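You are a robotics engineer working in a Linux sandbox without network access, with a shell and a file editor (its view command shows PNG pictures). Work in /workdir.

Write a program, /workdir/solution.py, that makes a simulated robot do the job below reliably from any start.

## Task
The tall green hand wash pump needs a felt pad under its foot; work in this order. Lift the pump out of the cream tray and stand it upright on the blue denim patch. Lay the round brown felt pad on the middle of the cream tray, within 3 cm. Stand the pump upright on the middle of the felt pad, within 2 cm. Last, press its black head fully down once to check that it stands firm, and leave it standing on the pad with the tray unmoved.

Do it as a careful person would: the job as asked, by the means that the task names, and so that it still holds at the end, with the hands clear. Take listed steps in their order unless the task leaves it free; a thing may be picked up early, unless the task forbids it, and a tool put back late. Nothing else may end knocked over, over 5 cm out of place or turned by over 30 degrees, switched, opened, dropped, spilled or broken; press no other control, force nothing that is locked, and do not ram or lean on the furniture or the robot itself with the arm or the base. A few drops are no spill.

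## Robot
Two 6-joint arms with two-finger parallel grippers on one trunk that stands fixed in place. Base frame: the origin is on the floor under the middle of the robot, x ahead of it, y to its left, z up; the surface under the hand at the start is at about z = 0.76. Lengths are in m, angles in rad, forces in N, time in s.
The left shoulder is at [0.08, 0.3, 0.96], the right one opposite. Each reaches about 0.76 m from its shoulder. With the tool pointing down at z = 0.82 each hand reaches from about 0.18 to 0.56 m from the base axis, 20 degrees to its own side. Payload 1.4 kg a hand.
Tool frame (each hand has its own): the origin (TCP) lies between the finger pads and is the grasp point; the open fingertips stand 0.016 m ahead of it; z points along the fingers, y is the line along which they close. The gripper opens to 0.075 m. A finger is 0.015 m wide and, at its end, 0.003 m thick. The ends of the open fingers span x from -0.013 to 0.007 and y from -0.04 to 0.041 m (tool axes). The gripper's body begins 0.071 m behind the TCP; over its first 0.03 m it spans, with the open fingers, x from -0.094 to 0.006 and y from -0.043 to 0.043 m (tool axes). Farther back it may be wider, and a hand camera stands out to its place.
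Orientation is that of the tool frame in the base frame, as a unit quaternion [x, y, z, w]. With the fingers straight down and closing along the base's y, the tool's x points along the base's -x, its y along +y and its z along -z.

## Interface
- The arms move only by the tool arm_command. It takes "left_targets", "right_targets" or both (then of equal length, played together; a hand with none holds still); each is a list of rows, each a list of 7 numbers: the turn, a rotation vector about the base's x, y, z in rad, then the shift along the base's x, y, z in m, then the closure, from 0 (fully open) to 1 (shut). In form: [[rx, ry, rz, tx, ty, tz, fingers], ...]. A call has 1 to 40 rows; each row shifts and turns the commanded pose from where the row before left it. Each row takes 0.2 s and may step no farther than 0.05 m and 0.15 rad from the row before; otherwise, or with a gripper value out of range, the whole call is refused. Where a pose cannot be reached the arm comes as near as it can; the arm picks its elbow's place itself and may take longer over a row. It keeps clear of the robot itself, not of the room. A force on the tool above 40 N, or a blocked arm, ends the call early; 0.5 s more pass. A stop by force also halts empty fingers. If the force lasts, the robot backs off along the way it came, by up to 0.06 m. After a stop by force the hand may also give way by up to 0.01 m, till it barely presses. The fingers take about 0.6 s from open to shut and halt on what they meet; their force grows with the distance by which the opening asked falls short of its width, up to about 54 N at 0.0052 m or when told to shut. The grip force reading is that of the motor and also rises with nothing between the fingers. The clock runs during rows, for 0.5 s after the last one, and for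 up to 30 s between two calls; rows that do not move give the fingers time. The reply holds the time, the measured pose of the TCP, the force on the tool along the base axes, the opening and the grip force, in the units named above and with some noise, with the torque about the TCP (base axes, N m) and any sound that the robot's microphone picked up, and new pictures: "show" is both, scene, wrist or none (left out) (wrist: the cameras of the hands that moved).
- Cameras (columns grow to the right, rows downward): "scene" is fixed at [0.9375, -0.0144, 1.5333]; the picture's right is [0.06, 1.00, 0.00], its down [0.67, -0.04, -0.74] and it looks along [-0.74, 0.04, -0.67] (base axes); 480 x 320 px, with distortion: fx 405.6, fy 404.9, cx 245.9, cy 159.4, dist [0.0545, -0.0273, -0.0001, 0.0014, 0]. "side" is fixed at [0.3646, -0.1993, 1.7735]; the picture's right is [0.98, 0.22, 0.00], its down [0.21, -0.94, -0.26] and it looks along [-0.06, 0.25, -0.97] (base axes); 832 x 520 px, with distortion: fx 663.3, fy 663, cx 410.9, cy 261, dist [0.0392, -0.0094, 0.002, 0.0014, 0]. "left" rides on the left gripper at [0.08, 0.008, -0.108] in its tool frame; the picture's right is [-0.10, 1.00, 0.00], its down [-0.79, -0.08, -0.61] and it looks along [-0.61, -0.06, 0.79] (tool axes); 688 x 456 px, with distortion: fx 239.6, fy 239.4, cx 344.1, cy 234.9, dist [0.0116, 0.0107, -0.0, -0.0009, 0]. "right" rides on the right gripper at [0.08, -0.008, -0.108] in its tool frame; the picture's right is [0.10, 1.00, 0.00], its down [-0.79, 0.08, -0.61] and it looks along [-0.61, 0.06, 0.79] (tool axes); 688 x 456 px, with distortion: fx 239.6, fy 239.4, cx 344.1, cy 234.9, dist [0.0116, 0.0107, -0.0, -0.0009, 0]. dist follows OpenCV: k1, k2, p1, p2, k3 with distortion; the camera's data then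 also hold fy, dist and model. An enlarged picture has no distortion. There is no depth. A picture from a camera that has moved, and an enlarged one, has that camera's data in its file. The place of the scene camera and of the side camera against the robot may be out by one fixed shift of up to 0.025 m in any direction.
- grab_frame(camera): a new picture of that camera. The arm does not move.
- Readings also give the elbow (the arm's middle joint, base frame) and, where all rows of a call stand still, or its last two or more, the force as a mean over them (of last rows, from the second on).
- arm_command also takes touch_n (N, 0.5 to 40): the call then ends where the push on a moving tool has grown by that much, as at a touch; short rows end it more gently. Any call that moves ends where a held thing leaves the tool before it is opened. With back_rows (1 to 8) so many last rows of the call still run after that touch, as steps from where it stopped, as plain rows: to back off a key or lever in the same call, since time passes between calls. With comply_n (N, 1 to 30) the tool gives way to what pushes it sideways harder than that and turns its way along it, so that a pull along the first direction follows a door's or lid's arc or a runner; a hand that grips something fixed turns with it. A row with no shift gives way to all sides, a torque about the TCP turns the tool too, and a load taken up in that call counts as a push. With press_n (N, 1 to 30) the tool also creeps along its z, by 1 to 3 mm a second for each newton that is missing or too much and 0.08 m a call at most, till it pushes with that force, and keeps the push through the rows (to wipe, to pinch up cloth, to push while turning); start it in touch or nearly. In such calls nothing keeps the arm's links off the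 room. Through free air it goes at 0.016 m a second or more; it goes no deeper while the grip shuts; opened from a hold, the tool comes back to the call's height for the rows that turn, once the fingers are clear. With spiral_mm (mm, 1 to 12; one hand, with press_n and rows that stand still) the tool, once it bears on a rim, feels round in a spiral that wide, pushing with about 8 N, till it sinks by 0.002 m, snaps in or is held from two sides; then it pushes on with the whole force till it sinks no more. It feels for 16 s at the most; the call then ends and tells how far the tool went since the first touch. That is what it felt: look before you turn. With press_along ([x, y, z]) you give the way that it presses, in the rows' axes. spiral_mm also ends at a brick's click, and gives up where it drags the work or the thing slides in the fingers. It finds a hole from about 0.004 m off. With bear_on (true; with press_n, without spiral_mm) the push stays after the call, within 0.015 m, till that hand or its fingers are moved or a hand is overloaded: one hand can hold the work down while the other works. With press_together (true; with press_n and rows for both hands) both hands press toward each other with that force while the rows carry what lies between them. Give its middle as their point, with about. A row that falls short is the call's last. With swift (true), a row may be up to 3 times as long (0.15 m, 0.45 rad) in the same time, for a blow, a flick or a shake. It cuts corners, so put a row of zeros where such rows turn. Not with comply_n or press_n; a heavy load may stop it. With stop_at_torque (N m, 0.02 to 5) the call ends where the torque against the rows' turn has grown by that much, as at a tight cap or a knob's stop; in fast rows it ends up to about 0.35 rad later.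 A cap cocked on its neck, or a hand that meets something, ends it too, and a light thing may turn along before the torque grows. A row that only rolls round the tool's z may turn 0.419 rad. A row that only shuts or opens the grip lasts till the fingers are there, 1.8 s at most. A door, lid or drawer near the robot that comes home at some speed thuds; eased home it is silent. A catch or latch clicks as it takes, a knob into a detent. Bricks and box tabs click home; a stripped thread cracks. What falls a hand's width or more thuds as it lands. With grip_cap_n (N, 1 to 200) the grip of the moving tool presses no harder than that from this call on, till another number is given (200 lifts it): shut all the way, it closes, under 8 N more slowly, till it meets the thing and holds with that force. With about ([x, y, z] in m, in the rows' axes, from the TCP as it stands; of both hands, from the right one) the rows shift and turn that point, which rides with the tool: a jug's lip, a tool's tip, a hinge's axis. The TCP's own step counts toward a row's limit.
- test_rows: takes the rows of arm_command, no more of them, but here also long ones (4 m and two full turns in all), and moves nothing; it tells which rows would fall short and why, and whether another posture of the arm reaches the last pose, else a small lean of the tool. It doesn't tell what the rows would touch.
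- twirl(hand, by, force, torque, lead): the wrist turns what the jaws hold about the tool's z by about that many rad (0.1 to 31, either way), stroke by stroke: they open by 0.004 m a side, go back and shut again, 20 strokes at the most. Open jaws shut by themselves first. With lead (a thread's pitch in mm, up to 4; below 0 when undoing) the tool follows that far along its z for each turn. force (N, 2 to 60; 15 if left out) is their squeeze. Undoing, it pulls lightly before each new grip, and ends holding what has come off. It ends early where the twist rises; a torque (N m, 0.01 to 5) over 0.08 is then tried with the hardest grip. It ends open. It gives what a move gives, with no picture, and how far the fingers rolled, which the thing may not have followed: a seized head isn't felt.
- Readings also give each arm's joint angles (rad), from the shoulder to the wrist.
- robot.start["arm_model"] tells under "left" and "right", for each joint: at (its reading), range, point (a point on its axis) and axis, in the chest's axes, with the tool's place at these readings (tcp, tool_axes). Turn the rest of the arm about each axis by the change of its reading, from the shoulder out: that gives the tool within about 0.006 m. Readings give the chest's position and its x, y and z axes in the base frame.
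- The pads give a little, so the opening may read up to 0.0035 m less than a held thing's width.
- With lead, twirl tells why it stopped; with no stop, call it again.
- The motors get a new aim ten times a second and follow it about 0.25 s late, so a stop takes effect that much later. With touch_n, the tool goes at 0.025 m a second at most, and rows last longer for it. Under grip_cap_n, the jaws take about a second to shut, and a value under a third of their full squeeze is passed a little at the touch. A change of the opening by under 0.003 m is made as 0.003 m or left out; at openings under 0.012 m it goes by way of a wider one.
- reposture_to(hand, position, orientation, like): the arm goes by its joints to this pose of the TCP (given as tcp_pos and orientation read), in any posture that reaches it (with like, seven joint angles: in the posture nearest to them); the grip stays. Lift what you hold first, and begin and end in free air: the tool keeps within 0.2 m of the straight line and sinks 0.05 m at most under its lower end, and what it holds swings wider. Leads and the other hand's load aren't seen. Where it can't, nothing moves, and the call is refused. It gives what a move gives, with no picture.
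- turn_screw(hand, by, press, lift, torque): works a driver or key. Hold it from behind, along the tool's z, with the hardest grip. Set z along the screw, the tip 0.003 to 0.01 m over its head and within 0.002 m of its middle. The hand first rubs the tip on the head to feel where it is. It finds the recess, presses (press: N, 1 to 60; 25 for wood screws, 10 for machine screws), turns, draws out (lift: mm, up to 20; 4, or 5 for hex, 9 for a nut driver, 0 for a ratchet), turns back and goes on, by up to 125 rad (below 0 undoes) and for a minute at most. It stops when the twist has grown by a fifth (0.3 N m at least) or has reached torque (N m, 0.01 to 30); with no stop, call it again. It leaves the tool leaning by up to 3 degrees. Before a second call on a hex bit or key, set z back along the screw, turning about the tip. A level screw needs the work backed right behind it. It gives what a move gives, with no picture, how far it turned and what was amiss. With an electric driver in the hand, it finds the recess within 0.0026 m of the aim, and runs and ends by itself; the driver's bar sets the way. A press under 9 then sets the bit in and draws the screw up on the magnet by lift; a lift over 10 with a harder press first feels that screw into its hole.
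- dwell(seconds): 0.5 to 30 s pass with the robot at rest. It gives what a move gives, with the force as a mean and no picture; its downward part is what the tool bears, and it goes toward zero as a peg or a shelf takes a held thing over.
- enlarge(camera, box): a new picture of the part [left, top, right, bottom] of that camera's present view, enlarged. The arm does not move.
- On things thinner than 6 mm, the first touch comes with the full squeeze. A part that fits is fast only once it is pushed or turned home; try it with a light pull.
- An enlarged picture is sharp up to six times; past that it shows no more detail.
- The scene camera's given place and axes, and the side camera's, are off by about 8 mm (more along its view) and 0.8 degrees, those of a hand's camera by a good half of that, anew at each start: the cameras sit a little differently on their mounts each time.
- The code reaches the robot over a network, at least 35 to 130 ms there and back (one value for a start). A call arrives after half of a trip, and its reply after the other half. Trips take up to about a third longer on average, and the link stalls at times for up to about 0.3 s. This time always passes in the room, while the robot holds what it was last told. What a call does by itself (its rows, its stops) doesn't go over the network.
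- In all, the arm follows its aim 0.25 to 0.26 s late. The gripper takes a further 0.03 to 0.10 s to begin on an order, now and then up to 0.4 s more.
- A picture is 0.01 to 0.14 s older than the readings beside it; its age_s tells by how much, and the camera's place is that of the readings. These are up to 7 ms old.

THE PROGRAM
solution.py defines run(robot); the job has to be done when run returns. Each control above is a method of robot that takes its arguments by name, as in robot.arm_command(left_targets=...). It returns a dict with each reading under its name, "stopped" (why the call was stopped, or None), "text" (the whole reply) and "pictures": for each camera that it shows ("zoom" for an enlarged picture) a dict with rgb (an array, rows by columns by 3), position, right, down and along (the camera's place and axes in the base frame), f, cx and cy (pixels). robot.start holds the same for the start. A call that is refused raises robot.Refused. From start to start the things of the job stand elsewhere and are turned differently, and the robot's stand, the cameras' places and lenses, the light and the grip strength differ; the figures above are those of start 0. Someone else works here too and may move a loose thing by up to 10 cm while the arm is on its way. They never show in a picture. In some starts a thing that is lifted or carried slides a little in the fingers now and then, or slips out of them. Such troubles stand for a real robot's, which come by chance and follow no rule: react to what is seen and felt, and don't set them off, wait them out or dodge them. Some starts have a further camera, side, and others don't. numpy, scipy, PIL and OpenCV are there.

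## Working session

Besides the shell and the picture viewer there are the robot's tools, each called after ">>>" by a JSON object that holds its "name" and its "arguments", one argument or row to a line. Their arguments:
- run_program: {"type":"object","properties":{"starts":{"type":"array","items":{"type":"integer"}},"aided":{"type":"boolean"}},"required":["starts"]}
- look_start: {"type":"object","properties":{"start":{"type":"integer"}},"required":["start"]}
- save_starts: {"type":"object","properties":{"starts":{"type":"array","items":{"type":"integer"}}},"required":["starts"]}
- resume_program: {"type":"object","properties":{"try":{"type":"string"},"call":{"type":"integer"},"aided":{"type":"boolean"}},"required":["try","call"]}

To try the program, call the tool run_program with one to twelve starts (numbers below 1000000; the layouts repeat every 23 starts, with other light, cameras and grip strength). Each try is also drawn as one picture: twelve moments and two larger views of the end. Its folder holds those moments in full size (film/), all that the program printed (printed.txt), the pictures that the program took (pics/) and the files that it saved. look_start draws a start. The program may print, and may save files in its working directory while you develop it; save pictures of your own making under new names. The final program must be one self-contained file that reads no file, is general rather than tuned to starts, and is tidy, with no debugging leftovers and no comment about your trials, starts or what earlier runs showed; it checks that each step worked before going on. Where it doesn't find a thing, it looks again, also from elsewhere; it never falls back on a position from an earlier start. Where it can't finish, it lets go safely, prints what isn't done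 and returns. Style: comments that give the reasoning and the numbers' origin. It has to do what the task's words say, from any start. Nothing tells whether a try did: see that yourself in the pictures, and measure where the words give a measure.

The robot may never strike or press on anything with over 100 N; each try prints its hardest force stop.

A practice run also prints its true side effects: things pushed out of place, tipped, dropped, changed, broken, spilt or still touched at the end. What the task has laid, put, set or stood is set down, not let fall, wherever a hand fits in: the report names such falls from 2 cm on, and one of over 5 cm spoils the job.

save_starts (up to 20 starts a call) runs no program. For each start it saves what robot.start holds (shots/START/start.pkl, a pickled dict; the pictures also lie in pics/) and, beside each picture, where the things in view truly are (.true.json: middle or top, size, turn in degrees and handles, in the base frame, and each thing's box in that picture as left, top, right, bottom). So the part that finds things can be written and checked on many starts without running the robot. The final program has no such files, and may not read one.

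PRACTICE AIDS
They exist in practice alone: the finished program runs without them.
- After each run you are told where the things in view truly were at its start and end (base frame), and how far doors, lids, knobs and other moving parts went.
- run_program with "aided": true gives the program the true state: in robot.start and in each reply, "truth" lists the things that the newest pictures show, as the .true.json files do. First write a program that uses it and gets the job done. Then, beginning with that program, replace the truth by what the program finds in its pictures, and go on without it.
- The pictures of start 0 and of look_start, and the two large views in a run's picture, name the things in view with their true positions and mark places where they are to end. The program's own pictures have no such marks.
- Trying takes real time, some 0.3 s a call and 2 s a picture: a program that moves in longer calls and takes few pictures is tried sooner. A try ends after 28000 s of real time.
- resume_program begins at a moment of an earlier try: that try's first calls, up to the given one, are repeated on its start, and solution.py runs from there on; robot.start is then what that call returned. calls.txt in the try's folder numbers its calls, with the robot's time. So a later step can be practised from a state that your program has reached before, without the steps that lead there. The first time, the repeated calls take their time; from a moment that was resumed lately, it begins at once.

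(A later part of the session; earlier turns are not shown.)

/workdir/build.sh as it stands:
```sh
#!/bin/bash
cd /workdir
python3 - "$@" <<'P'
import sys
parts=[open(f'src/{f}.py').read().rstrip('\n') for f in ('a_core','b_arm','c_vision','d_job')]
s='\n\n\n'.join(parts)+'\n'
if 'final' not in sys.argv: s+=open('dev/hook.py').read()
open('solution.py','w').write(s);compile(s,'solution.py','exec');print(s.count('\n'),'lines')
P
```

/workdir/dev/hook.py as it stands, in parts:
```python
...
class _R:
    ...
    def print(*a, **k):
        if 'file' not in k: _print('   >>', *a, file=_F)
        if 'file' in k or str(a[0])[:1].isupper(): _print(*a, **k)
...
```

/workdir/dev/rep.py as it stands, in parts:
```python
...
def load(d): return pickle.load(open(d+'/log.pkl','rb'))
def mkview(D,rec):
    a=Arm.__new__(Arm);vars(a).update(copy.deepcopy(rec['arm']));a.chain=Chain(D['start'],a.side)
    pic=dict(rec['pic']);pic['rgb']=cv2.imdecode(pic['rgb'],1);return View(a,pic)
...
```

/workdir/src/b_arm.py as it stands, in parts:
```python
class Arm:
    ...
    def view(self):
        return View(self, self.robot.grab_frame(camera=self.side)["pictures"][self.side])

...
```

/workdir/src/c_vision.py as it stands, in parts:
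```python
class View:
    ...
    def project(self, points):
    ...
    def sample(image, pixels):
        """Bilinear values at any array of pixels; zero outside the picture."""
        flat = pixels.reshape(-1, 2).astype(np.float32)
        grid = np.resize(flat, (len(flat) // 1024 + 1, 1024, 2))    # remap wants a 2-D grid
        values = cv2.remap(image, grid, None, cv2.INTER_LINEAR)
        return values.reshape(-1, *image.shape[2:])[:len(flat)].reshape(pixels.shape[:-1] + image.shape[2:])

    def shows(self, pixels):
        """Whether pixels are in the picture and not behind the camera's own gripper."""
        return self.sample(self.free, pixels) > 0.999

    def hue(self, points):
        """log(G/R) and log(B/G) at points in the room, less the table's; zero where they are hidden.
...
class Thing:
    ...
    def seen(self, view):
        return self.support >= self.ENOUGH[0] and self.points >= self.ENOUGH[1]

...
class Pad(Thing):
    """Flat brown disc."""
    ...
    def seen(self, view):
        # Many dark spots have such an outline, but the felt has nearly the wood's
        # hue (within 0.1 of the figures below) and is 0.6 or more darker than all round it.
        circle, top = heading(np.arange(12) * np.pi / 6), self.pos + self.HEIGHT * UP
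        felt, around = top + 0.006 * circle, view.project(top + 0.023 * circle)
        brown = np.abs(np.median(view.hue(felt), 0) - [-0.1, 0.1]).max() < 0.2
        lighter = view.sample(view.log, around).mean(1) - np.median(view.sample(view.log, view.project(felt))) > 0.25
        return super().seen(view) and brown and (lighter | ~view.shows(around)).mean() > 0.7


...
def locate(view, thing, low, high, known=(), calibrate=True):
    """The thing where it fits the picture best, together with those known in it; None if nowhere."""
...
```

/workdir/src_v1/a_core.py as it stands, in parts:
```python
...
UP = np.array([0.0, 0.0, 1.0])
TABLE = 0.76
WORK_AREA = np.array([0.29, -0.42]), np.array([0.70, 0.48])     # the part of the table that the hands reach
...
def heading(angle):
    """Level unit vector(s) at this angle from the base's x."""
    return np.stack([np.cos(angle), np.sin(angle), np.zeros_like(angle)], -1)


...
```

```bash
cd /workdir; cat > dev/t11.py <<'E'
exec(open('/workdir/dev/rep.py').read())
np.set_printoptions(precision=2)
def st(view,s):
    circle, top = heading(np.arange(12) * np.pi / 6), s.pos + s.HEIGHT * UP
    felt, around = top + 0.006 * circle, view.project(top + 0.023 * circle)
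    d=(view.sample(view.log, around).mean(1) - np.median(view.sample(view.log, view.project(felt))))[view.shows(around)]
    return np.r_[np.median(view.hue(felt), 0),np.percentile(d,[0,25,50]),np.linalg.norm(s.pos-view.eye),s.support]
G=[]
for run in sorted(glob.glob('runs/01[15]_*')):
    D=load(run);out=[]
    for r in D['views']:
        if r['side']!='left' or r['n']==0: continue
        v=mkview(D,r);tp=np.array(r['truth']['felt pad']['centre'])
        p=Pad(np.r_[0.48,0.28,TABLE+(0.004 if tp[2]>0.764 else 0)])
        ok=locate(v,p,*WORK_AREA)
        e=np.linalg.norm((p.pos-tp)[:2])*1000
        if ok and e>25: print('FP',st(v,p))
        elif ok: G.append(st(v,p))
print(len(G));print(np.min(G,0));print(np.percentile(G,10,0));print(np.max(G,0))
E
python3 dev/t11.py
```

```text
FP [0.07 0.07 0.3  0.36 0.51 0.51 0.94]
FP [0.1  0.13 0.31 0.46 0.54 0.51 0.91]
FP [0.04 0.08 0.26 0.48 0.67 0.49 0.94]
64
[-0.13  0.08  0.31  0.56  0.61  0.15  1.  ]
[-0.1   0.11  0.53  0.61  0.63  0.16  1.  ]
[0.01 0.21 0.83 0.88 1.01 0.42 1.  ]
```

```bash
cd /workdir; python3 - <<'E'
s=open('src/c_vision.py').read()
s=s.replace('''        return super().seen(view) and brown and (lighter | ~view.shows(around)).mean() > 0.7
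''','''        near = np.linalg.norm(self.pos - view.eye) < 0.45       # farther off it is under 15 px wide
        return super().seen(view) and near and brown and (lighter | ~view.shows(around)).mean() > 0.7
''')
open('src/c_vision.py','w').write(s)
E
./build.sh; grep -h ">> spy\|>> onpad\|>> collar\|== lift\|>> Setback" runs/015_start8/trace.txt | cut -c1-110 | tr '\n' ' '
```

```text
1153 lines
   >> collar -1.5000000000000082    >> spy [469.  100.2 764.5] [-22.9  -7.7  -0. ] [0.2 0.1]    >> collar -1.5000000000000082    >> collar -2.000000000000009    >> collar -1.0000000000000078    >> collar -2.000000000000009    >> Setback: the right arm was stopped: stopped in row 6 (right hand): the held thing left the tool; the com    >> collar -1.5000000000000082    >> Setback: the right arm was stopped: stopped in row 6 (right hand): the held thing left the tool; the com    >> collar -1.5000000000000082    >> collar -1.5000000000000082    >> collar -1.5000000000000082    >> collar -1.5000000000000082    >> collar -1.5000000000000082    >> spy [468.9 106.1 767.9] [-21.9  -4.6  -0. ] [-0.2 -0.5]    >> onpad [0.3 3.4 0.2] 
```

>>> {"name": "run_program", "arguments": {
  "starts": [2,3,6,11,22],
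  "aided": true
}}

```text
start 2: the program ran to its end; ended at 212 s after 173 calls; force stops 0; side effects: none; picture: runs/016_start2/film.png
truly, at the start (base frame, m): hand wash pump middle [0.485, 0.05, 0.84], turned 90.0 degrees; denim patch middle [0.482, -0.218, 0.763], its own corners [[0.569, -0.27, 0.763], [0.555, -0.153, 0.765], [0.398, -0.168, 0.763], [0.412, -0.285, 0.763]], 100% lying open; felt pad middle [0.535, 0.208, 0.762], turned 11.0 degrees; guest tray middle [0.485, 0.05, 0.777], turned 90.0 degrees; hand wash pump head middle [0.492, 0.05, 0.939], slid to -0.0 (shut 0.0, open 0.013); red wool cake middle [0.456, 0.4, 0.79], turned -90.0 degrees; sewing machine sew key middle [0.636, -0.398, 0.925], slid to -0.0 (shut 0.0, open 0.002); sewing machine foot lifter middle [0.676, -0.353, 0.943], turned to 40.0 degrees (shut 0.0, open 40.0); sewing machine presser foot middle [0.678, -0.398, 0.852], slid to 0.016 (shut 0.0, open 0.016); wool winder crank middle [0.529, 0.56, 0.829], turned to 0.0 degrees (shut 0.0, open 180.0); wool winder spindle middle [0.586, 0.56, 0.873], turned to 0.0 degrees (shut 0.0, open 90.0); white bobbin middle [0.736, -0.22, 0.766], turned 90.0 degrees; blue thread spool middle [0.716, -0.14, 0.781], turned 90.0 degrees; sewing machine middle [0.676, -0.53, 0.899], turned -90.0 degrees; brass thimble middle [0.676, -0.06, 0.771], turned 90.0 degrees; button press lever middle [0.679, 0.098, 1.082], turned to 0.0 degrees (shut 0.0, open 66.0)
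truly, at the end (base frame, m): hand wash pump middle [0.487, 0.044, 0.844], turned 89.0 degrees; denim patch middle [0.482, -0.218, 0.763], its own corners [[0.569, -0.27, 0.763], [0.555, -0.153, 0.765], [0.398, -0.168, 0.763], [0.412, -0.285, 0.763]], 100% lying open; felt pad middle [0.488, 0.049, 0.766], turned 51.0 degrees; guest tray middle [0.485, 0.05, 0.777], turned 90.0 degrees; hand wash pump head middle [0.494, 0.044, 0.943], slid to -0.0 (shut 0.0, open 0.013); red wool cake middle [0.456, 0.4, 0.79], turned -90.0 degrees; button press lever middle [0.679, 0.098, 1.082], turned to 0.0 degrees (shut 0.0, open 66.0); brass thimble middle [0.676, -0.06, 0.771], turned 90.0 degrees; blue thread spool middle [0.716, -0.14, 0.781], turned 90.0 degrees; sewing machine foot lifter middle [0.676, -0.353, 0.943], turned to 40.0 degrees (shut 0.0, open 40.0); button press ram middle [0.751, 0.129, 0.937], slid to 0.0 (shut 0.0, open 0.076); sewing machine sew key middle [0.636, -0.398, 0.925], slid to -0.0 (shut 0.0, open 0.002)
truly, parts that move: hand wash pump head slides from 0 (shut) to 13 (open) mm: -0 at the start, -0 to 13 on the way, -0 at the end; sewing machine sew key slides from 0 (shut) to 2 (open) mm: -0 at the start, -0 to -0 on the way, -0 at the end; sewing machine foot lifter turns from 0 (shut) to 40 (open) degrees: 40 at the start, 40 to 40 on the way, 40 at the end; sewing machine presser foot slides from 0 (shut) to 16 (open) mm: 16 at the start, 16 to 16 on the way, 16 at the end; wool winder crank turns from 0 (shut) to 180 (open) degrees: 0 at the start, 0 to 0 on the way, 0 at the end; wool winder spindle turns from 0 (shut) to 90 (open) degrees: 0 at the start, 0 to 0 on the way, 0 at the end; button press lever turns from 0 (shut) to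 66 (open) degrees: 0 at the start, 0 to 0 on the way, 0 at the end; button press ram slides from 0 (shut) to 76 (open) mm: 0 at the start, 0 to 0 on the way, 0 at the end
Setback: the head didn't go fully down
Not done: press
calls 173 pics 46 time 212.3

start 3: the program ran to its end; ended at 219 s after 180 calls; force stops 0; side effects: none; picture: runs/016_start3/film.png
truly, at the start (base frame, m): hand wash pump middle [0.435, 0.05, 0.84], turned 90.0 degrees; denim patch middle [0.432, -0.218, 0.763], its own corners [[0.519, -0.27, 0.763], [0.505, -0.153, 0.765], [0.348, -0.168, 0.763], [0.362, -0.285, 0.763]], 100% lying open; felt pad middle [0.461, 0.237, 0.762], turned -60.0 degrees; guest tray middle [0.435, 0.05, 0.777], turned 90.0 degrees; hand wash pump head middle [0.442, 0.05, 0.939], slid to -0.0 (shut 0.0, open 0.013); red wool cake middle [0.406, 0.4, 0.79], turned -90.0 degrees; sewing machine sew key middle [0.586, -0.398, 0.925], slid to -0.0 (shut 0.0, open 0.002); sewing machine foot lifter middle [0.626, -0.353, 0.943], turned to 40.0 degrees (shut 0.0, open 40.0); wool winder crank middle [0.479, 0.56, 0.829], turned to 0.0 degrees (shut 0.0, open 180.0); wool winder spindle middle [0.536, 0.56, 0.873], turned to 0.0 degrees (shut 0.0, open 90.0); white bobbin middle [0.686, -0.22, 0.766], turned 90.0 degrees; blue thread spool middle [0.666, -0.14, 0.781], turned 90.0 degrees; sewing machine middle [0.626, -0.53, 0.899], turned -90.0 degrees; button press ram middle [0.701, 0.129, 0.937], slid to 0.0 (shut 0.0, open 0.076); brass thimble middle [0.626, -0.06, 0.771], turned 90.0 degrees; bare steel bobbin middle [0.736, -0.26, 0.766], turned 90.0 degrees
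truly, at the end (base frame, m): hand wash pump middle [0.441, 0.053, 0.844], turned 90.0 degrees; denim patch middle [0.432, -0.218, 0.763], its own corners [[0.519, -0.27, 0.763], [0.505, -0.153, 0.765], [0.348, -0.168, 0.763], [0.362, -0.285, 0.763]], 100% lying open; felt pad middle [0.442, 0.053, 0.766], turned -86.0 degrees; guest tray middle [0.435, 0.05, 0.777], turned 90.0 degrees; hand wash pump head middle [0.448, 0.053, 0.943], slid to -0.0 (shut 0.0, open 0.013); red wool cake middle [0.406, 0.4, 0.79], turned -90.0 degrees; button press lever middle [0.629, 0.098, 1.082], turned to 0.0 degrees (shut 0.0, open 66.0); brass thimble middle [0.626, -0.06, 0.771], turned 90.0 degrees; blue thread spool middle [0.666, -0.14, 0.781], turned 90.0 degrees; button press ram middle [0.701, 0.129, 0.937], slid to 0.0 (shut 0.0, open 0.076); sewing machine foot lifter middle [0.626, -0.353, 0.943], turned to 40.0 degrees (shut 0.0, open 40.0); sewing machine sew key middle [0.586, -0.398, 0.925], slid to -0.0 (shut 0.0, open 0.002)
truly, parts that move: hand wash pump head slides from 0 (shut) to 13 (open) mm: -0 at the start, -0 to 13 on the way, -0 at the end; sewing machine sew key slides from 0 (shut) to 2 (open) mm: -0 at the start, -0 to -0 on the way, -0 at the end; sewing machine foot lifter turns from 0 (shut) to 40 (open) degrees: 40 at the start, 40 to 40 on the way, 40 at the end; wool winder crank turns from 0 (shut) to 180 (open) degrees: 0 at the start, 0 to 0 on the way, 0 at the end; wool winder spindle turns from 0 (shut) to 90 (open) degrees: 0 at the start, 0 to 0 on the way, 0 at the end; button press ram slides from 0 (shut) to 76 (open) mm: 0 at the start, 0 to 0 on the way, 0 at the end; button press lever turns from 0 (shut) to 66 (open) degrees: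 0 at the start, 0 to 0 on the way, 0 at the end; sewing machine switch turns from -7 (shut) to 7 (open) degrees: -7 at the start, -7 to -7 on the way, -7 at the end
calls 180 pics 52 time 218.4

start 6: the program ran to its end; ended at 199 s after 158 calls; force stops 0; side effects: none; picture: runs/016_start6/film.png
truly, at the start (base frame, m): hand wash pump middle [0.535, 0.05, 0.84], turned 90.0 degrees; denim patch middle [0.532, -0.218, 0.763], its own corners [[0.619, -0.27, 0.763], [0.605, -0.153, 0.765], [0.448, -0.168, 0.763], [0.462, -0.285, 0.763]], 100% lying open; felt pad middle [0.437, 0.263, 0.762], turned 77.0 degrees; guest tray middle [0.535, 0.05, 0.777], turned 90.0 degrees; hand wash pump head middle [0.542, 0.05, 0.939], slid to -0.0 (shut 0.0, open 0.013); red wool cake middle [0.506, 0.4, 0.79], turned -90.0 degrees; sewing machine sew key middle [0.686, -0.398, 0.925], slid to -0.0 (shut 0.0, open 0.002); wool winder crank middle [0.579, 0.56, 0.829], turned to 0.0 degrees (shut 0.0, open 180.0); sewing machine needle bar middle [0.714, -0.398, 0.88], slid to 0.0003 (shut 0.0, open 0.015); sewing machine foot lifter middle [0.726, -0.353, 0.943], turned to 40.0 degrees (shut 0.0, open 40.0); sewing machine presser foot middle [0.728, -0.398, 0.852], slid to 0.016 (shut 0.0, open 0.016); wool winder spindle middle [0.636, 0.56, 0.873], turned to 0.0 degrees (shut 0.0, open 90.0); white bobbin middle [0.786, -0.22, 0.766], turned 90.0 degrees; sewing machine middle [0.726, -0.53, 0.899], turned -90.0 degrees; blue thread spool middle [0.766, -0.14, 0.781], turned 90.0 degrees; brass thimble middle [0.726, -0.06, 0.771], turned 90.0 degrees
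truly, at the end (base frame, m): hand wash pump middle [0.527, 0.052, 0.844], turned 92.0 degrees; denim patch middle [0.532, -0.218, 0.763], its own corners [[0.619, -0.27, 0.763], [0.605, -0.153, 0.765], [0.448, -0.168, 0.763], [0.462, -0.285, 0.763]], 100% lying open; felt pad middle [0.531, 0.053, 0.766], turned 53.0 degrees; guest tray middle [0.535, 0.05, 0.777], turned 90.0 degrees; hand wash pump head middle [0.534, 0.052, 0.943], slid to -0.0 (shut 0.0, open 0.013); red wool cake middle [0.506, 0.4, 0.79], turned -90.0 degrees; button press lever middle [0.729, 0.098, 1.082], turned to 0.0 degrees (shut 0.0, open 66.0); brass thimble middle [0.726, -0.06, 0.771], turned 90.0 degrees; blue thread spool middle [0.766, -0.14, 0.781], turned 90.0 degrees
truly, parts that move: hand wash pump head slides from 0 (shut) to 13 (open) mm: -0 at the start, -0 to 13 on the way, -0 at the end; sewing machine sew key slides from 0 (shut) to 2 (open) mm: -0 at the start, -0 to -0 on the way, -0 at the end; wool winder crank turns from 0 (shut) to 180 (open) degrees: 0 at the start, 0 to 0 on the way, 0 at the end; sewing machine needle bar slides from 0 (shut) to 15 (open) mm: 0.3 at the start, 0.3 to 0.3 on the way, 0.3 at the end; sewing machine foot lifter turns from 0 (shut) to 40 (open) degrees: 40 at the start, 40 to 40 on the way, 40 at the end; sewing machine presser foot slides from 0 (shut) to 16 (open) mm: 16 at the start, 16 to 16 on the way, 16 at the end; wool winder spindle turns from 0 (shut) to 90 (open) degrees: 0 at the start, 0 to 0 on the way, 0 at the end; button press lever turns from 0 (shut) to 66 (open) degrees: 0 at the start, 0 to 0 on the way, 0 at the end
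calls 158 pics 46 time 198.5

start 11: the program ran to its end; ended at 218 s after 182 calls; force stops 0; side effects: none; picture: runs/016_start11/film.png
truly, at the start (base frame, m): hand wash pump middle [0.485, 0.1, 0.84], turned 90.0 degrees; denim patch middle [0.482, -0.168, 0.763], its own corners [[0.569, -0.22, 0.763], [0.555, -0.103, 0.765], [0.398, -0.118, 0.763], [0.412, -0.235, 0.763]], 100% lying open; felt pad middle [0.565, 0.335, 0.762], turned 57.0 degrees; guest tray middle [0.485, 0.1, 0.777], turned 90.0 degrees; hand wash pump head middle [0.492, 0.1, 0.939], slid to -0.0 (shut 0.0, open 0.013); red wool cake middle [0.456, 0.45, 0.79], turned -90.0 degrees; sewing machine sew key middle [0.636, -0.348, 0.925], slid to -0.0 (shut 0.0, open 0.002); wool winder crank middle [0.529, 0.61, 0.829], turned to 0.0 degrees (shut 0.0, open 180.0); sewing machine middle [0.676, -0.48, 0.899], turned -90.0 degrees; wool winder spindle middle [0.586, 0.61, 0.873], turned to 0.0 degrees (shut 0.0, open 90.0); button press lever middle [0.679, 0.148, 1.082], turned to 0.0 degrees (shut 0.0, open 66.0); button press ram middle [0.751, 0.179, 0.937], slid to 0.0 (shut 0.0, open 0.076); white bobbin middle [0.736, -0.17, 0.766], turned 90.0 degrees; sewing machine switch middle [0.618, -0.62, 0.85], turned to -7.0 degrees (shut -7.0, open 7.0); blue thread spool middle [0.716, -0.09, 0.781], turned 90.0 degrees; bare steel bobbin middle [0.786, -0.21, 0.766], turned 90.0 degrees
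truly, at the end (base frame, m): hand wash pump middle [0.482, 0.108, 0.844], turned 91.0 degrees; denim patch middle [0.482, -0.168, 0.763], its own corners [[0.569, -0.22, 0.763], [0.555, -0.103, 0.765], [0.398, -0.118, 0.763], [0.412, -0.235, 0.763]], 100% lying open; felt pad middle [0.484, 0.109, 0.766], turned 30.0 degrees; guest tray middle [0.485, 0.1, 0.777], turned 90.0 degrees; hand wash pump head middle [0.488, 0.108, 0.943], slid to -0.0 (shut 0.0, open 0.013); red wool cake middle [0.456, 0.45, 0.79], turned -90.0 degrees; brass thimble middle [0.676, -0.01, 0.771], turned 90.0 degrees; button press lever middle [0.679, 0.148, 1.082], turned to 0.0 degrees (shut 0.0, open 66.0); blue thread spool middle [0.716, -0.09, 0.781], turned 90.0 degrees; sewing machine foot lifter middle [0.676, -0.303, 0.943], turned to 40.0 degrees (shut 0.0, open 40.0); sewing machine sew key middle [0.636, -0.348, 0.925], slid to -0.0 (shut 0.0, open 0.002)
truly, parts that move: hand wash pump head slides from 0 (shut) to 13 (open) mm: -0 at the start, -0 to 13 on the way, -0 at the end; sewing machine sew key slides from 0 (shut) to 2 (open) mm: -0 at the start, -0 to -0 on the way, -0 at the end; wool winder crank turns from 0 (shut) to 180 (open) degrees: 0 at the start, 0 to 0 on the way, 0 at the end; wool winder spindle turns from 0 (shut) to 90 (open) degrees: 0 at the start, 0 to 0 on the way, 0 at the end; button press lever turns from 0 (shut) to 66 (open) degrees: 0 at the start, 0 to 0 on the way, 0 at the end; button press ram slides from 0 (shut) to 76 (open) mm: 0 at the start, 0 to 0 on the way, 0 at the end; sewing machine switch turns from -7 (shut) to 7 (open) degrees: -7 at the start, -7 to -7 on the way, -7 at the end; sewing machine foot lifter turns from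 0 (shut) to 40 (open) degrees: 40 at the start, 40 to 40 on the way, 40 at the end
calls 182 pics 47 time 218.0

start 22: the program ran to its end; ended at 259 s after 216 calls; force stops 0; side effects: none; picture: runs/016_start22/film.png
truly, at the start (base frame, m): hand wash pump middle [0.485, 0.0, 0.84], turned 90.0 degrees; denim patch middle [0.482, -0.268, 0.763], its own corners [[0.569, -0.32, 0.763], [0.555, -0.203, 0.765], [0.398, -0.218, 0.763], [0.412, -0.335, 0.763]], 100% lying open; felt pad middle [0.555, 0.179, 0.762], turned -127.0 degrees; guest tray middle [0.485, 0.0, 0.777], turned 90.0 degrees; hand wash pump head middle [0.492, 0.0, 0.939], slid to -0.0 (shut 0.0, open 0.013); red wool cake middle [0.456, 0.35, 0.79], turned -90.0 degrees; wool winder crank middle [0.529, 0.51, 0.829], turned to 0.0 degrees (shut 0.0, open 180.0); sewing machine sew key middle [0.636, -0.448, 0.925], slid to -0.0 (shut 0.0, open 0.002); wool winder spindle middle [0.586, 0.51, 0.873], turned to 0.0 degrees (shut 0.0, open 90.0); sewing machine foot lifter middle [0.676, -0.403, 0.943], turned to 40.0 degrees (shut 0.0, open 40.0); sewing machine needle bar middle [0.664, -0.448, 0.88], slid to 0.0003 (shut 0.0, open 0.015); sewing machine presser foot middle [0.678, -0.448, 0.852], slid to 0.016 (shut 0.0, open 0.016); blue thread spool middle [0.716, -0.19, 0.781], turned 90.0 degrees; brass thimble middle [0.676, -0.11, 0.771], turned 90.0 degrees; white bobbin middle [0.736, -0.27, 0.766], turned 90.0 degrees; bare steel bobbin middle [0.786, -0.31, 0.766], turned 90.0 degrees
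truly, at the end (base frame, m): hand wash pump middle [0.494, 0.007, 0.844], turned 95.0 degrees; denim patch middle [0.482, -0.268, 0.763], its own corners [[0.569, -0.32, 0.763], [0.555, -0.203, 0.765], [0.398, -0.218, 0.763], [0.412, -0.335, 0.763]], 100% lying open; felt pad middle [0.491, 0.005, 0.766], turned -147.0 degrees; guest tray middle [0.485, 0.0, 0.777], turned 90.0 degrees; hand wash pump head middle [0.5, 0.007, 0.943], slid to -0.0 (shut 0.0, open 0.013); red wool cake middle [0.456, 0.35, 0.79], turned -90.0 degrees; button press lever middle [0.679, 0.048, 1.082], turned to 0.0 degrees (shut 0.0, open 66.0); brass thimble middle [0.676, -0.11, 0.771], turned 90.0 degrees; button press ram middle [0.751, 0.079, 0.937], slid to 0.0 (shut 0.0, open 0.076); blue thread spool middle [0.716, -0.19, 0.781], turned 90.0 degrees
truly, parts that move: hand wash pump head slides from 0 (shut) to 13 (open) mm: -0 at the start, -0 to 13 on the way, -0 at the end; wool winder crank turns from 0 (shut) to 180 (open) degrees: 0 at the start, 0 to 0 on the way, 0 at the end; sewing machine sew key slides from 0 (shut) to 2 (open) mm: -0 at the start, -0 to -0 on the way, -0 at the end; wool winder spindle turns from 0 (shut) to 90 (open) degrees: 0 at the start, 0 to 0 on the way, 0 at the end; sewing machine foot lifter turns from 0 (shut) to 40 (open) degrees: 40 at the start, 40 to 40 on the way, 40 at the end; sewing machine needle bar slides from 0 (shut) to 15 (open) mm: 0.3 at the start, 0.3 to 0.3 on the way, 0.3 at the end; sewing machine presser foot slides from 0 (shut) to 16 (open) mm: 16 at the start, 16 to 16 on the way, 16 at the end; button press lever turns from 0 (shut) to 66 (open) degrees: 0 at the start, 0 to 0 on the way, 0 at the end
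Setback: the right arm was stopped: stopped in row 9 (right hand): the held thing left the tool; the commanded pose is now the measured one
Setback: the pump isn't where it was
calls 216 pics 61 time 259.2
```

```bash
cd /workdir; n=$(grep -n "== touch_head" runs/016_start2/trace.txt | head -1 | cut -d: -f1); sed -n "$n,\$p" runs/016_start2/trace.txt | sed 's/ pad \[.*//; s/ tray \[.*//; s/ w [0-9.]*$//' | cut -c1-130 | sed -n 5,62p; echo; for r in 3 6 11 22; do grep ">> tip" runs/016_start$r/trace.txt | awk '{printf "%.1f:%.1f ", $3,$4}'; echo; done
```

```text
128 l grip 1.00 w 0.0 33.6 at [329.8 155.4 962.5]
129 l mv [112.7 -61.1  32.4] at [439.7  94.1 995.8] err [-2.8 -0.2  0.9] [-0.   0.2  0.1] F [-4.4  1.6 -2. ]
130 PIC left foot [483.  46. 768.] tilt [0. 0.]/0
     locate Pump 0.95/72 [503.5  59.9 768.2] tilt [0. 0.] moved [ 2.3 -2.8  0. ] dtcp [ 1.  -0.5 -1. ] [-0. -0. -0.]
131 l mv [ 57.  -30.5 -13.8] at [497.4  62.7 982.8] err [-0.2 -0.4  1.8] [-0.1  0.   0.3] F [-5.2  2.8 -2.3]
132 PIC left foot [483.  46. 768.] tilt [0. 0.]/0
     locate Pump 0.87/55 [503.2  58.3 768.1] tilt [0. 0.] moved [-0.3 -1.6 -0. ] dtcp [-0.7  0.7  0.4] [0.1 0.  0. ]
133 l mv [  0.6  -1.9 -12.3] at [498.8  61.7 971.6] err [1.5 0.1 0.7] [ 0.2 -0.  -0.3] F [-0.8 -1.9  2.2]
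134 l mv [ 0.  0. -2.] at [498.6  61.8 969.4] err [-0.2  0.1 -0.2] [ 0.   0.1 -0. ] F [ 0.2 -0.9  1.4]
135 l mv [ 0.  0. -2.] at [499.5  61.2 968.4] err [ 0.9 -0.6  1. ] [-0.1 -0.3  0.1] F [ 0.7 -1.   2.8]
136 l mv [ 0.  0. -2.] at [500.6  60.8 968.2] err [ 1.1 -0.4  1.9] [-0.1 -0.2  0. ] F [-0.1 -0.8  1.8]
137 l mv [0. 0. 0.] at [503.4  59.2 966.2] err [ 2.9 -1.6 -2. ] [-0.5 -0.8 -0.1] F [ 1.2 -1.4  2.9]
138 l mv [-3.9  2.  -2. ] at [500.7  60.8 965.1] err [ 1.2 -0.4  0.8] [-0.1 -0.3 -0.2] F [ 0.8 -0.6  3.2]
139 l mv [ 0.  0. -2.] at [500.8  60.7 965.4] err [ 0.1 -0.1  2.3] [-0.   0.   0.1] F [-0.6  0.3  1.5]
140 l mv [0. 0. 0.] at [501.4  60.4 965.7] err [ 0.6 -0.3  0.4] [-0.1 -0.1 -0.1] F [ 2.7 -1.5  4.3]
141 l mv [0. 0. 0.] at [500.5  61.  964.2] err [-0.9  0.6 -1.5] [0.3 0.2 0.1] F [-6.1  1.5  1.3]
142 l mv [ 0.2 -0.2 -2. ] at [501.   59.4 964. ] err [ 0.3 -1.4  1.7] [-0.2 -0.1 -0.2] F [ 1.  -1.   3.8]
143 l mv [0. 0. 0.] at [501.9  59.4 963.2] err [ 0.9  0.  -0.8] [-0.2 -0.1  0.1] F [-0.4  0.7  3.9]
144 l mv [0. 0. 0.] at [501.7  59.5 962.9] err [-0.2  0.1 -0.3] [ 0.1 -0.   0. ] F [-1.2  0.1  3.7]
== press
145 PIC left foot [485.2  45.8 768. ] tilt [ 1. -1.]/1 head 0.005
     fit Pump 0.95/61 [504.9  56.8 769.3] tilt [-0.2  0.1] moved [ 1.7 -1.6  1.2]
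   >> tip 178.78268463132306 18.419273148097506
146 l mv [ 0.  0. -2.] at [501.   59.6 961.7] err [-0.7  0.1  0.8] [ 0.1  0.1 -0.1] F [-0.3 -0.7  5.1]
147 PIC left foot [484.2  45.  768. ] tilt [1. 0.]/0 head 0.0058
     fit Pump 0.95/61 [505.2  57.1 769. ] tilt [-0.5  0. ] moved [ 2.  -1.2  0.9]
   >> tip 2.6 177.9265700507751
148 l mv [ 0.7 -0.1 -1.2] at [501.2  60.1 960.1] err [-0.5  0.6 -0.4] [-0.  -0.1  0. ] F [-0.2 -0.1  7.8]
149 PIC left foot [485.2  45.8 768. ] tilt [ 1. -1.]/1 head 0.0072
     fit Pump 0.95/61 [505.1  57.4 768.9] tilt [-0.4 -0.1] moved [ 1.9 -0.9  0.8]
   >> tip 4.2 176.4521084377607
   !! heard click
150 l mv [ 0.5 -0.6 -1.6] at [502.2  59.8 957.3] err [ 0.5  0.3 -1.2] [ 0.  0. -0.] F [-0.6 -0.1  8.2]
151 PIC left foot [485.2  44.8 768. ] tilt [ 1. -1.]/1 head 0.0095
     fit Pump 0.95/61 [504.8  57.4 768.6] tilt [-0.1 -0.1] moved [ 1.6 -0.9  0.5]
   >> tip 5.800000000000001 173.93072119220764
152 l mv [-0.5 -0.3 -2.8] at [502.9  58.7 955.6] err [ 1.2 -0.7  1.1] [ 0.1 -0.1  0.1] F [-0.3  1.  10.3]
153 PIC left foot [485.5  44.8 768. ] tilt [ 1. -1.]/1 head 0.0108
     fit Pump 0.97/62 [504.7  57.1 768.4] tilt [ 0.1 -0.4] moved [ 1.5 -1.2  0.3]
   >> tip 7.4 172.56144340030167
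154 l mv [-1.2  0.7 -1.7] at [502.9  59.6 953.9] err [ 1.2  0.1 -0.1] [-0.1 -0.1 -0. ] F [ 1.2 -1.  11.1]
155 PIC left foot [485.5  44.8 768. ] tilt [ 1. -1.]/1 head 0.0125
     fit Pump 0.97/62 [504.7  58.1 768.4] tilt [ 0.1 -0.3] moved [ 1.5 -0.3  0.3]
   >> tip 9.0 170.77503536379803
156 l mv [-1.2 -0.1 -1.8] at [502.4  59.2 952.5] err [ 0.7 -0.3  0.4] [ 0.  -0.2  0.1] F [ 0.   0.2 11.8]
157 PIC left foot [486.5  44.8 768. ] tilt [ 1. -1.]/1 head 0.013
     fit Pump 0.95/61 [503.8  58.  767.8] tilt [ 0.3 -0.5] moved [ 0.6 -0.3 -0.3]
   >> tip 10.600000000000001 170.09837936530266
158 l mv [-0.7  0.3 -1.4] at [502.9  59.5 952. ] err [ 1.2 -0.   0.9] [-0.2 -0.5 -0. ] F [ 2.1 -0.6 16. ]
159 PIC left foot [486.5  44.8 768. ] tilt [ 1. -1.]/1 head 0.013
     fit Pump 0.97/62 [503.5  58.5 767.4] tilt [ 0.4 -0.5] moved [ 0.3  0.2 -0.7]
   >> tip 12.200000000000001 170.0275943088736
160 l mv [-1.2  0.  -0.5] at [503.3  58.6 951.6] err [ 1.6 -0.9  0. ] [-0.1 -0.2  0. ] F [-1.   0.2 16.3]
161 PIC left foot [486.7  43.8 768. ] tilt [ 2. -1.]/2 head 0.013
     fit Pump 0.98/63 [503.8  58.3 767. ] tilt [ 0.5 -0.6] moved [ 0.6 -0.1 -1.1]
   >> tip 13.8 170.0315013259473
162 l mv [-1.6  0.9 -0.5] at [503.5  58.4 951.2] err [ 1.7 -1.1  0.1] [-0.1 -0.2  0.1] F [ 1.5 -0.3 16.2]
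163 PIC left foot [486.7  44.5 768. ] tilt [ 2. -1.]/2 head 0.013

181.9:16.8 2.6:180.9 4.2:178.3 5.7:176.0 7.3:173.3 8.9:171.9 10.5:170.8 12.0:170.2 13.6:170.0 
182.0:17.3 2.6:180.0 4.2:179.1 5.8:177.1 7.4:175.1 9.0:173.3 10.6:171.2 12.2:170.6 13.8:170.7 
182.1:17.5 2.6:179.9 4.2:179.1 5.8:176.9 7.4:174.5 9.0:172.7 10.6:171.5 12.2:170.6 13.8:170.3 15.4:170.5 
183.4:17.1 2.6:183.1 4.2:181.3 5.8:178.3 7.4:176.9 9.0:174.1 10.6:171.9 12.2:170.4 13.8:170.4 15.4:170.4 
```

```bash
cd /workdir; grep -n -B7 -A9 "Setback" runs/016_start22/trace.txt | sed 's/ pad \[.*//; s/ tray \[.*//; s/ F \[.*\]//' | cut -c1-140
```

```text
156-     locate Pump 0.92/70 [ 475.5 -258.3  763.9] tilt [-0.  0.] moved [ 0.1  1.1 -0. ] dtcp [-0.1 -0.2  0.1] [-0.1  0.1  0. ]
157-94 r mv [0.6 0.4 0.3] at [ 475.4 -258.9  868.6] err [-0.1 -0.6 -0.3] [0.3 0.1 0.2] w 75.1
158-95 r grip 1.00 w 45.5 35.5 at [ 475.8 -259.2  868.4]
159-96 PIC right foot [ 481.  -261.8  764. ] tilt [0. 1.]/1
160-   >> collar -2.5000000000000093
161-== carry
162-   !! STOPPED stopped in row 9 (right hand): the held thing left the tool; the commanded pose is now the measured one
163:   >> Setback: the right arm was stopped: stopped in row 9 (right hand): the held thing left the tool; the commanded pose is now the mea
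164-== free_left
165-98 l mv [ 0.   0.  15.5] at [317.8 116.2 985.9] err [-0.2 -0.5  0.9] [ 0.2  0.2 -0.1] w 75.1
166-99 l grip 0.00 w 75.1 0.1 at [317.8 116.1 986. ]
167-== free_right
168-100 r grip 0.00 w 74.7 0.1 at [ 488.5 -257.6  935.3]
169-== back_off
170-101 r mv [-54.7  -5.4   5. ] at [ 433.1 -263.3  935. ] err [-0.7 -0.3 -5.3] [-0.1  0.4  0.3] w 74.7
171-102 r mv [-54.1  -5.1  30.3] at [ 378.8 -267.2  965.5] err [-0.2  1.2  0.2] [-0.2  0.   0. ] w 74.7
172-== pump_to_pad
--
291-172 l grip 1.00 w 0.0 34.2 at [323.8 104.2 965.8]
292-173 l mv [111.3 -63.7  29.6] at [436.4  40.9 998.8] err [1.3 0.4 3.4] [-0.3 -0.3  0.1] w 0.0
293-174 PIC left foot [491.   9. 768.] tilt [0. 0.]/0
294-     locate Pump 0.86/65 [492.2   5.  768.6] tilt [0.1 0.1] moved [2.1 2.5 0. ] dtcp [ 1.4  1.4 -0.3] [ 0.6 -0.4 -0.2]
295-175 l mv [ 48.8 -33.5 -17.1] at [486.9   8.3 981.9] err [ 0.3 -0.5  0.5] [-0.1 -0.1  0.1] w 0.0
296-176 PIC left foot [491.   9. 768.] tilt [0. 0.]/0
297-     locate Pump NOT FOUND moved [0. 0. 0.] dtcp [0. 0. 0.] [0. 0. 0.]
298:   >> Setback: the pump isn't where it was
299-== free_left
300-177 l mv [0.  0.  3.1] at [487.3   8.4 983.6] err [ 0.4  0.1 -1.4] [ 0.   0.1 -0. ] w 0.0
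301-178 l grip 0.00 w 75.1 0.1 at [486.8   7.6 983.9]
302-== free_right
303-== touch_head
304-== find
305-179 PIC left foot [491.   9. 768.] tilt [0. 0.]/0
306-     locate Pump 0.68/39 [491.3   4.6 768.6] tilt [0.1 0.1] moved [-0.9 -0.4 -0. ] dtcp [-0.2  0.3  0.1] [ 0.1 -0.   0. ]
307-180 l grip 1.00 w 0.0 14.7 at [486.7   8.  984.1]
```

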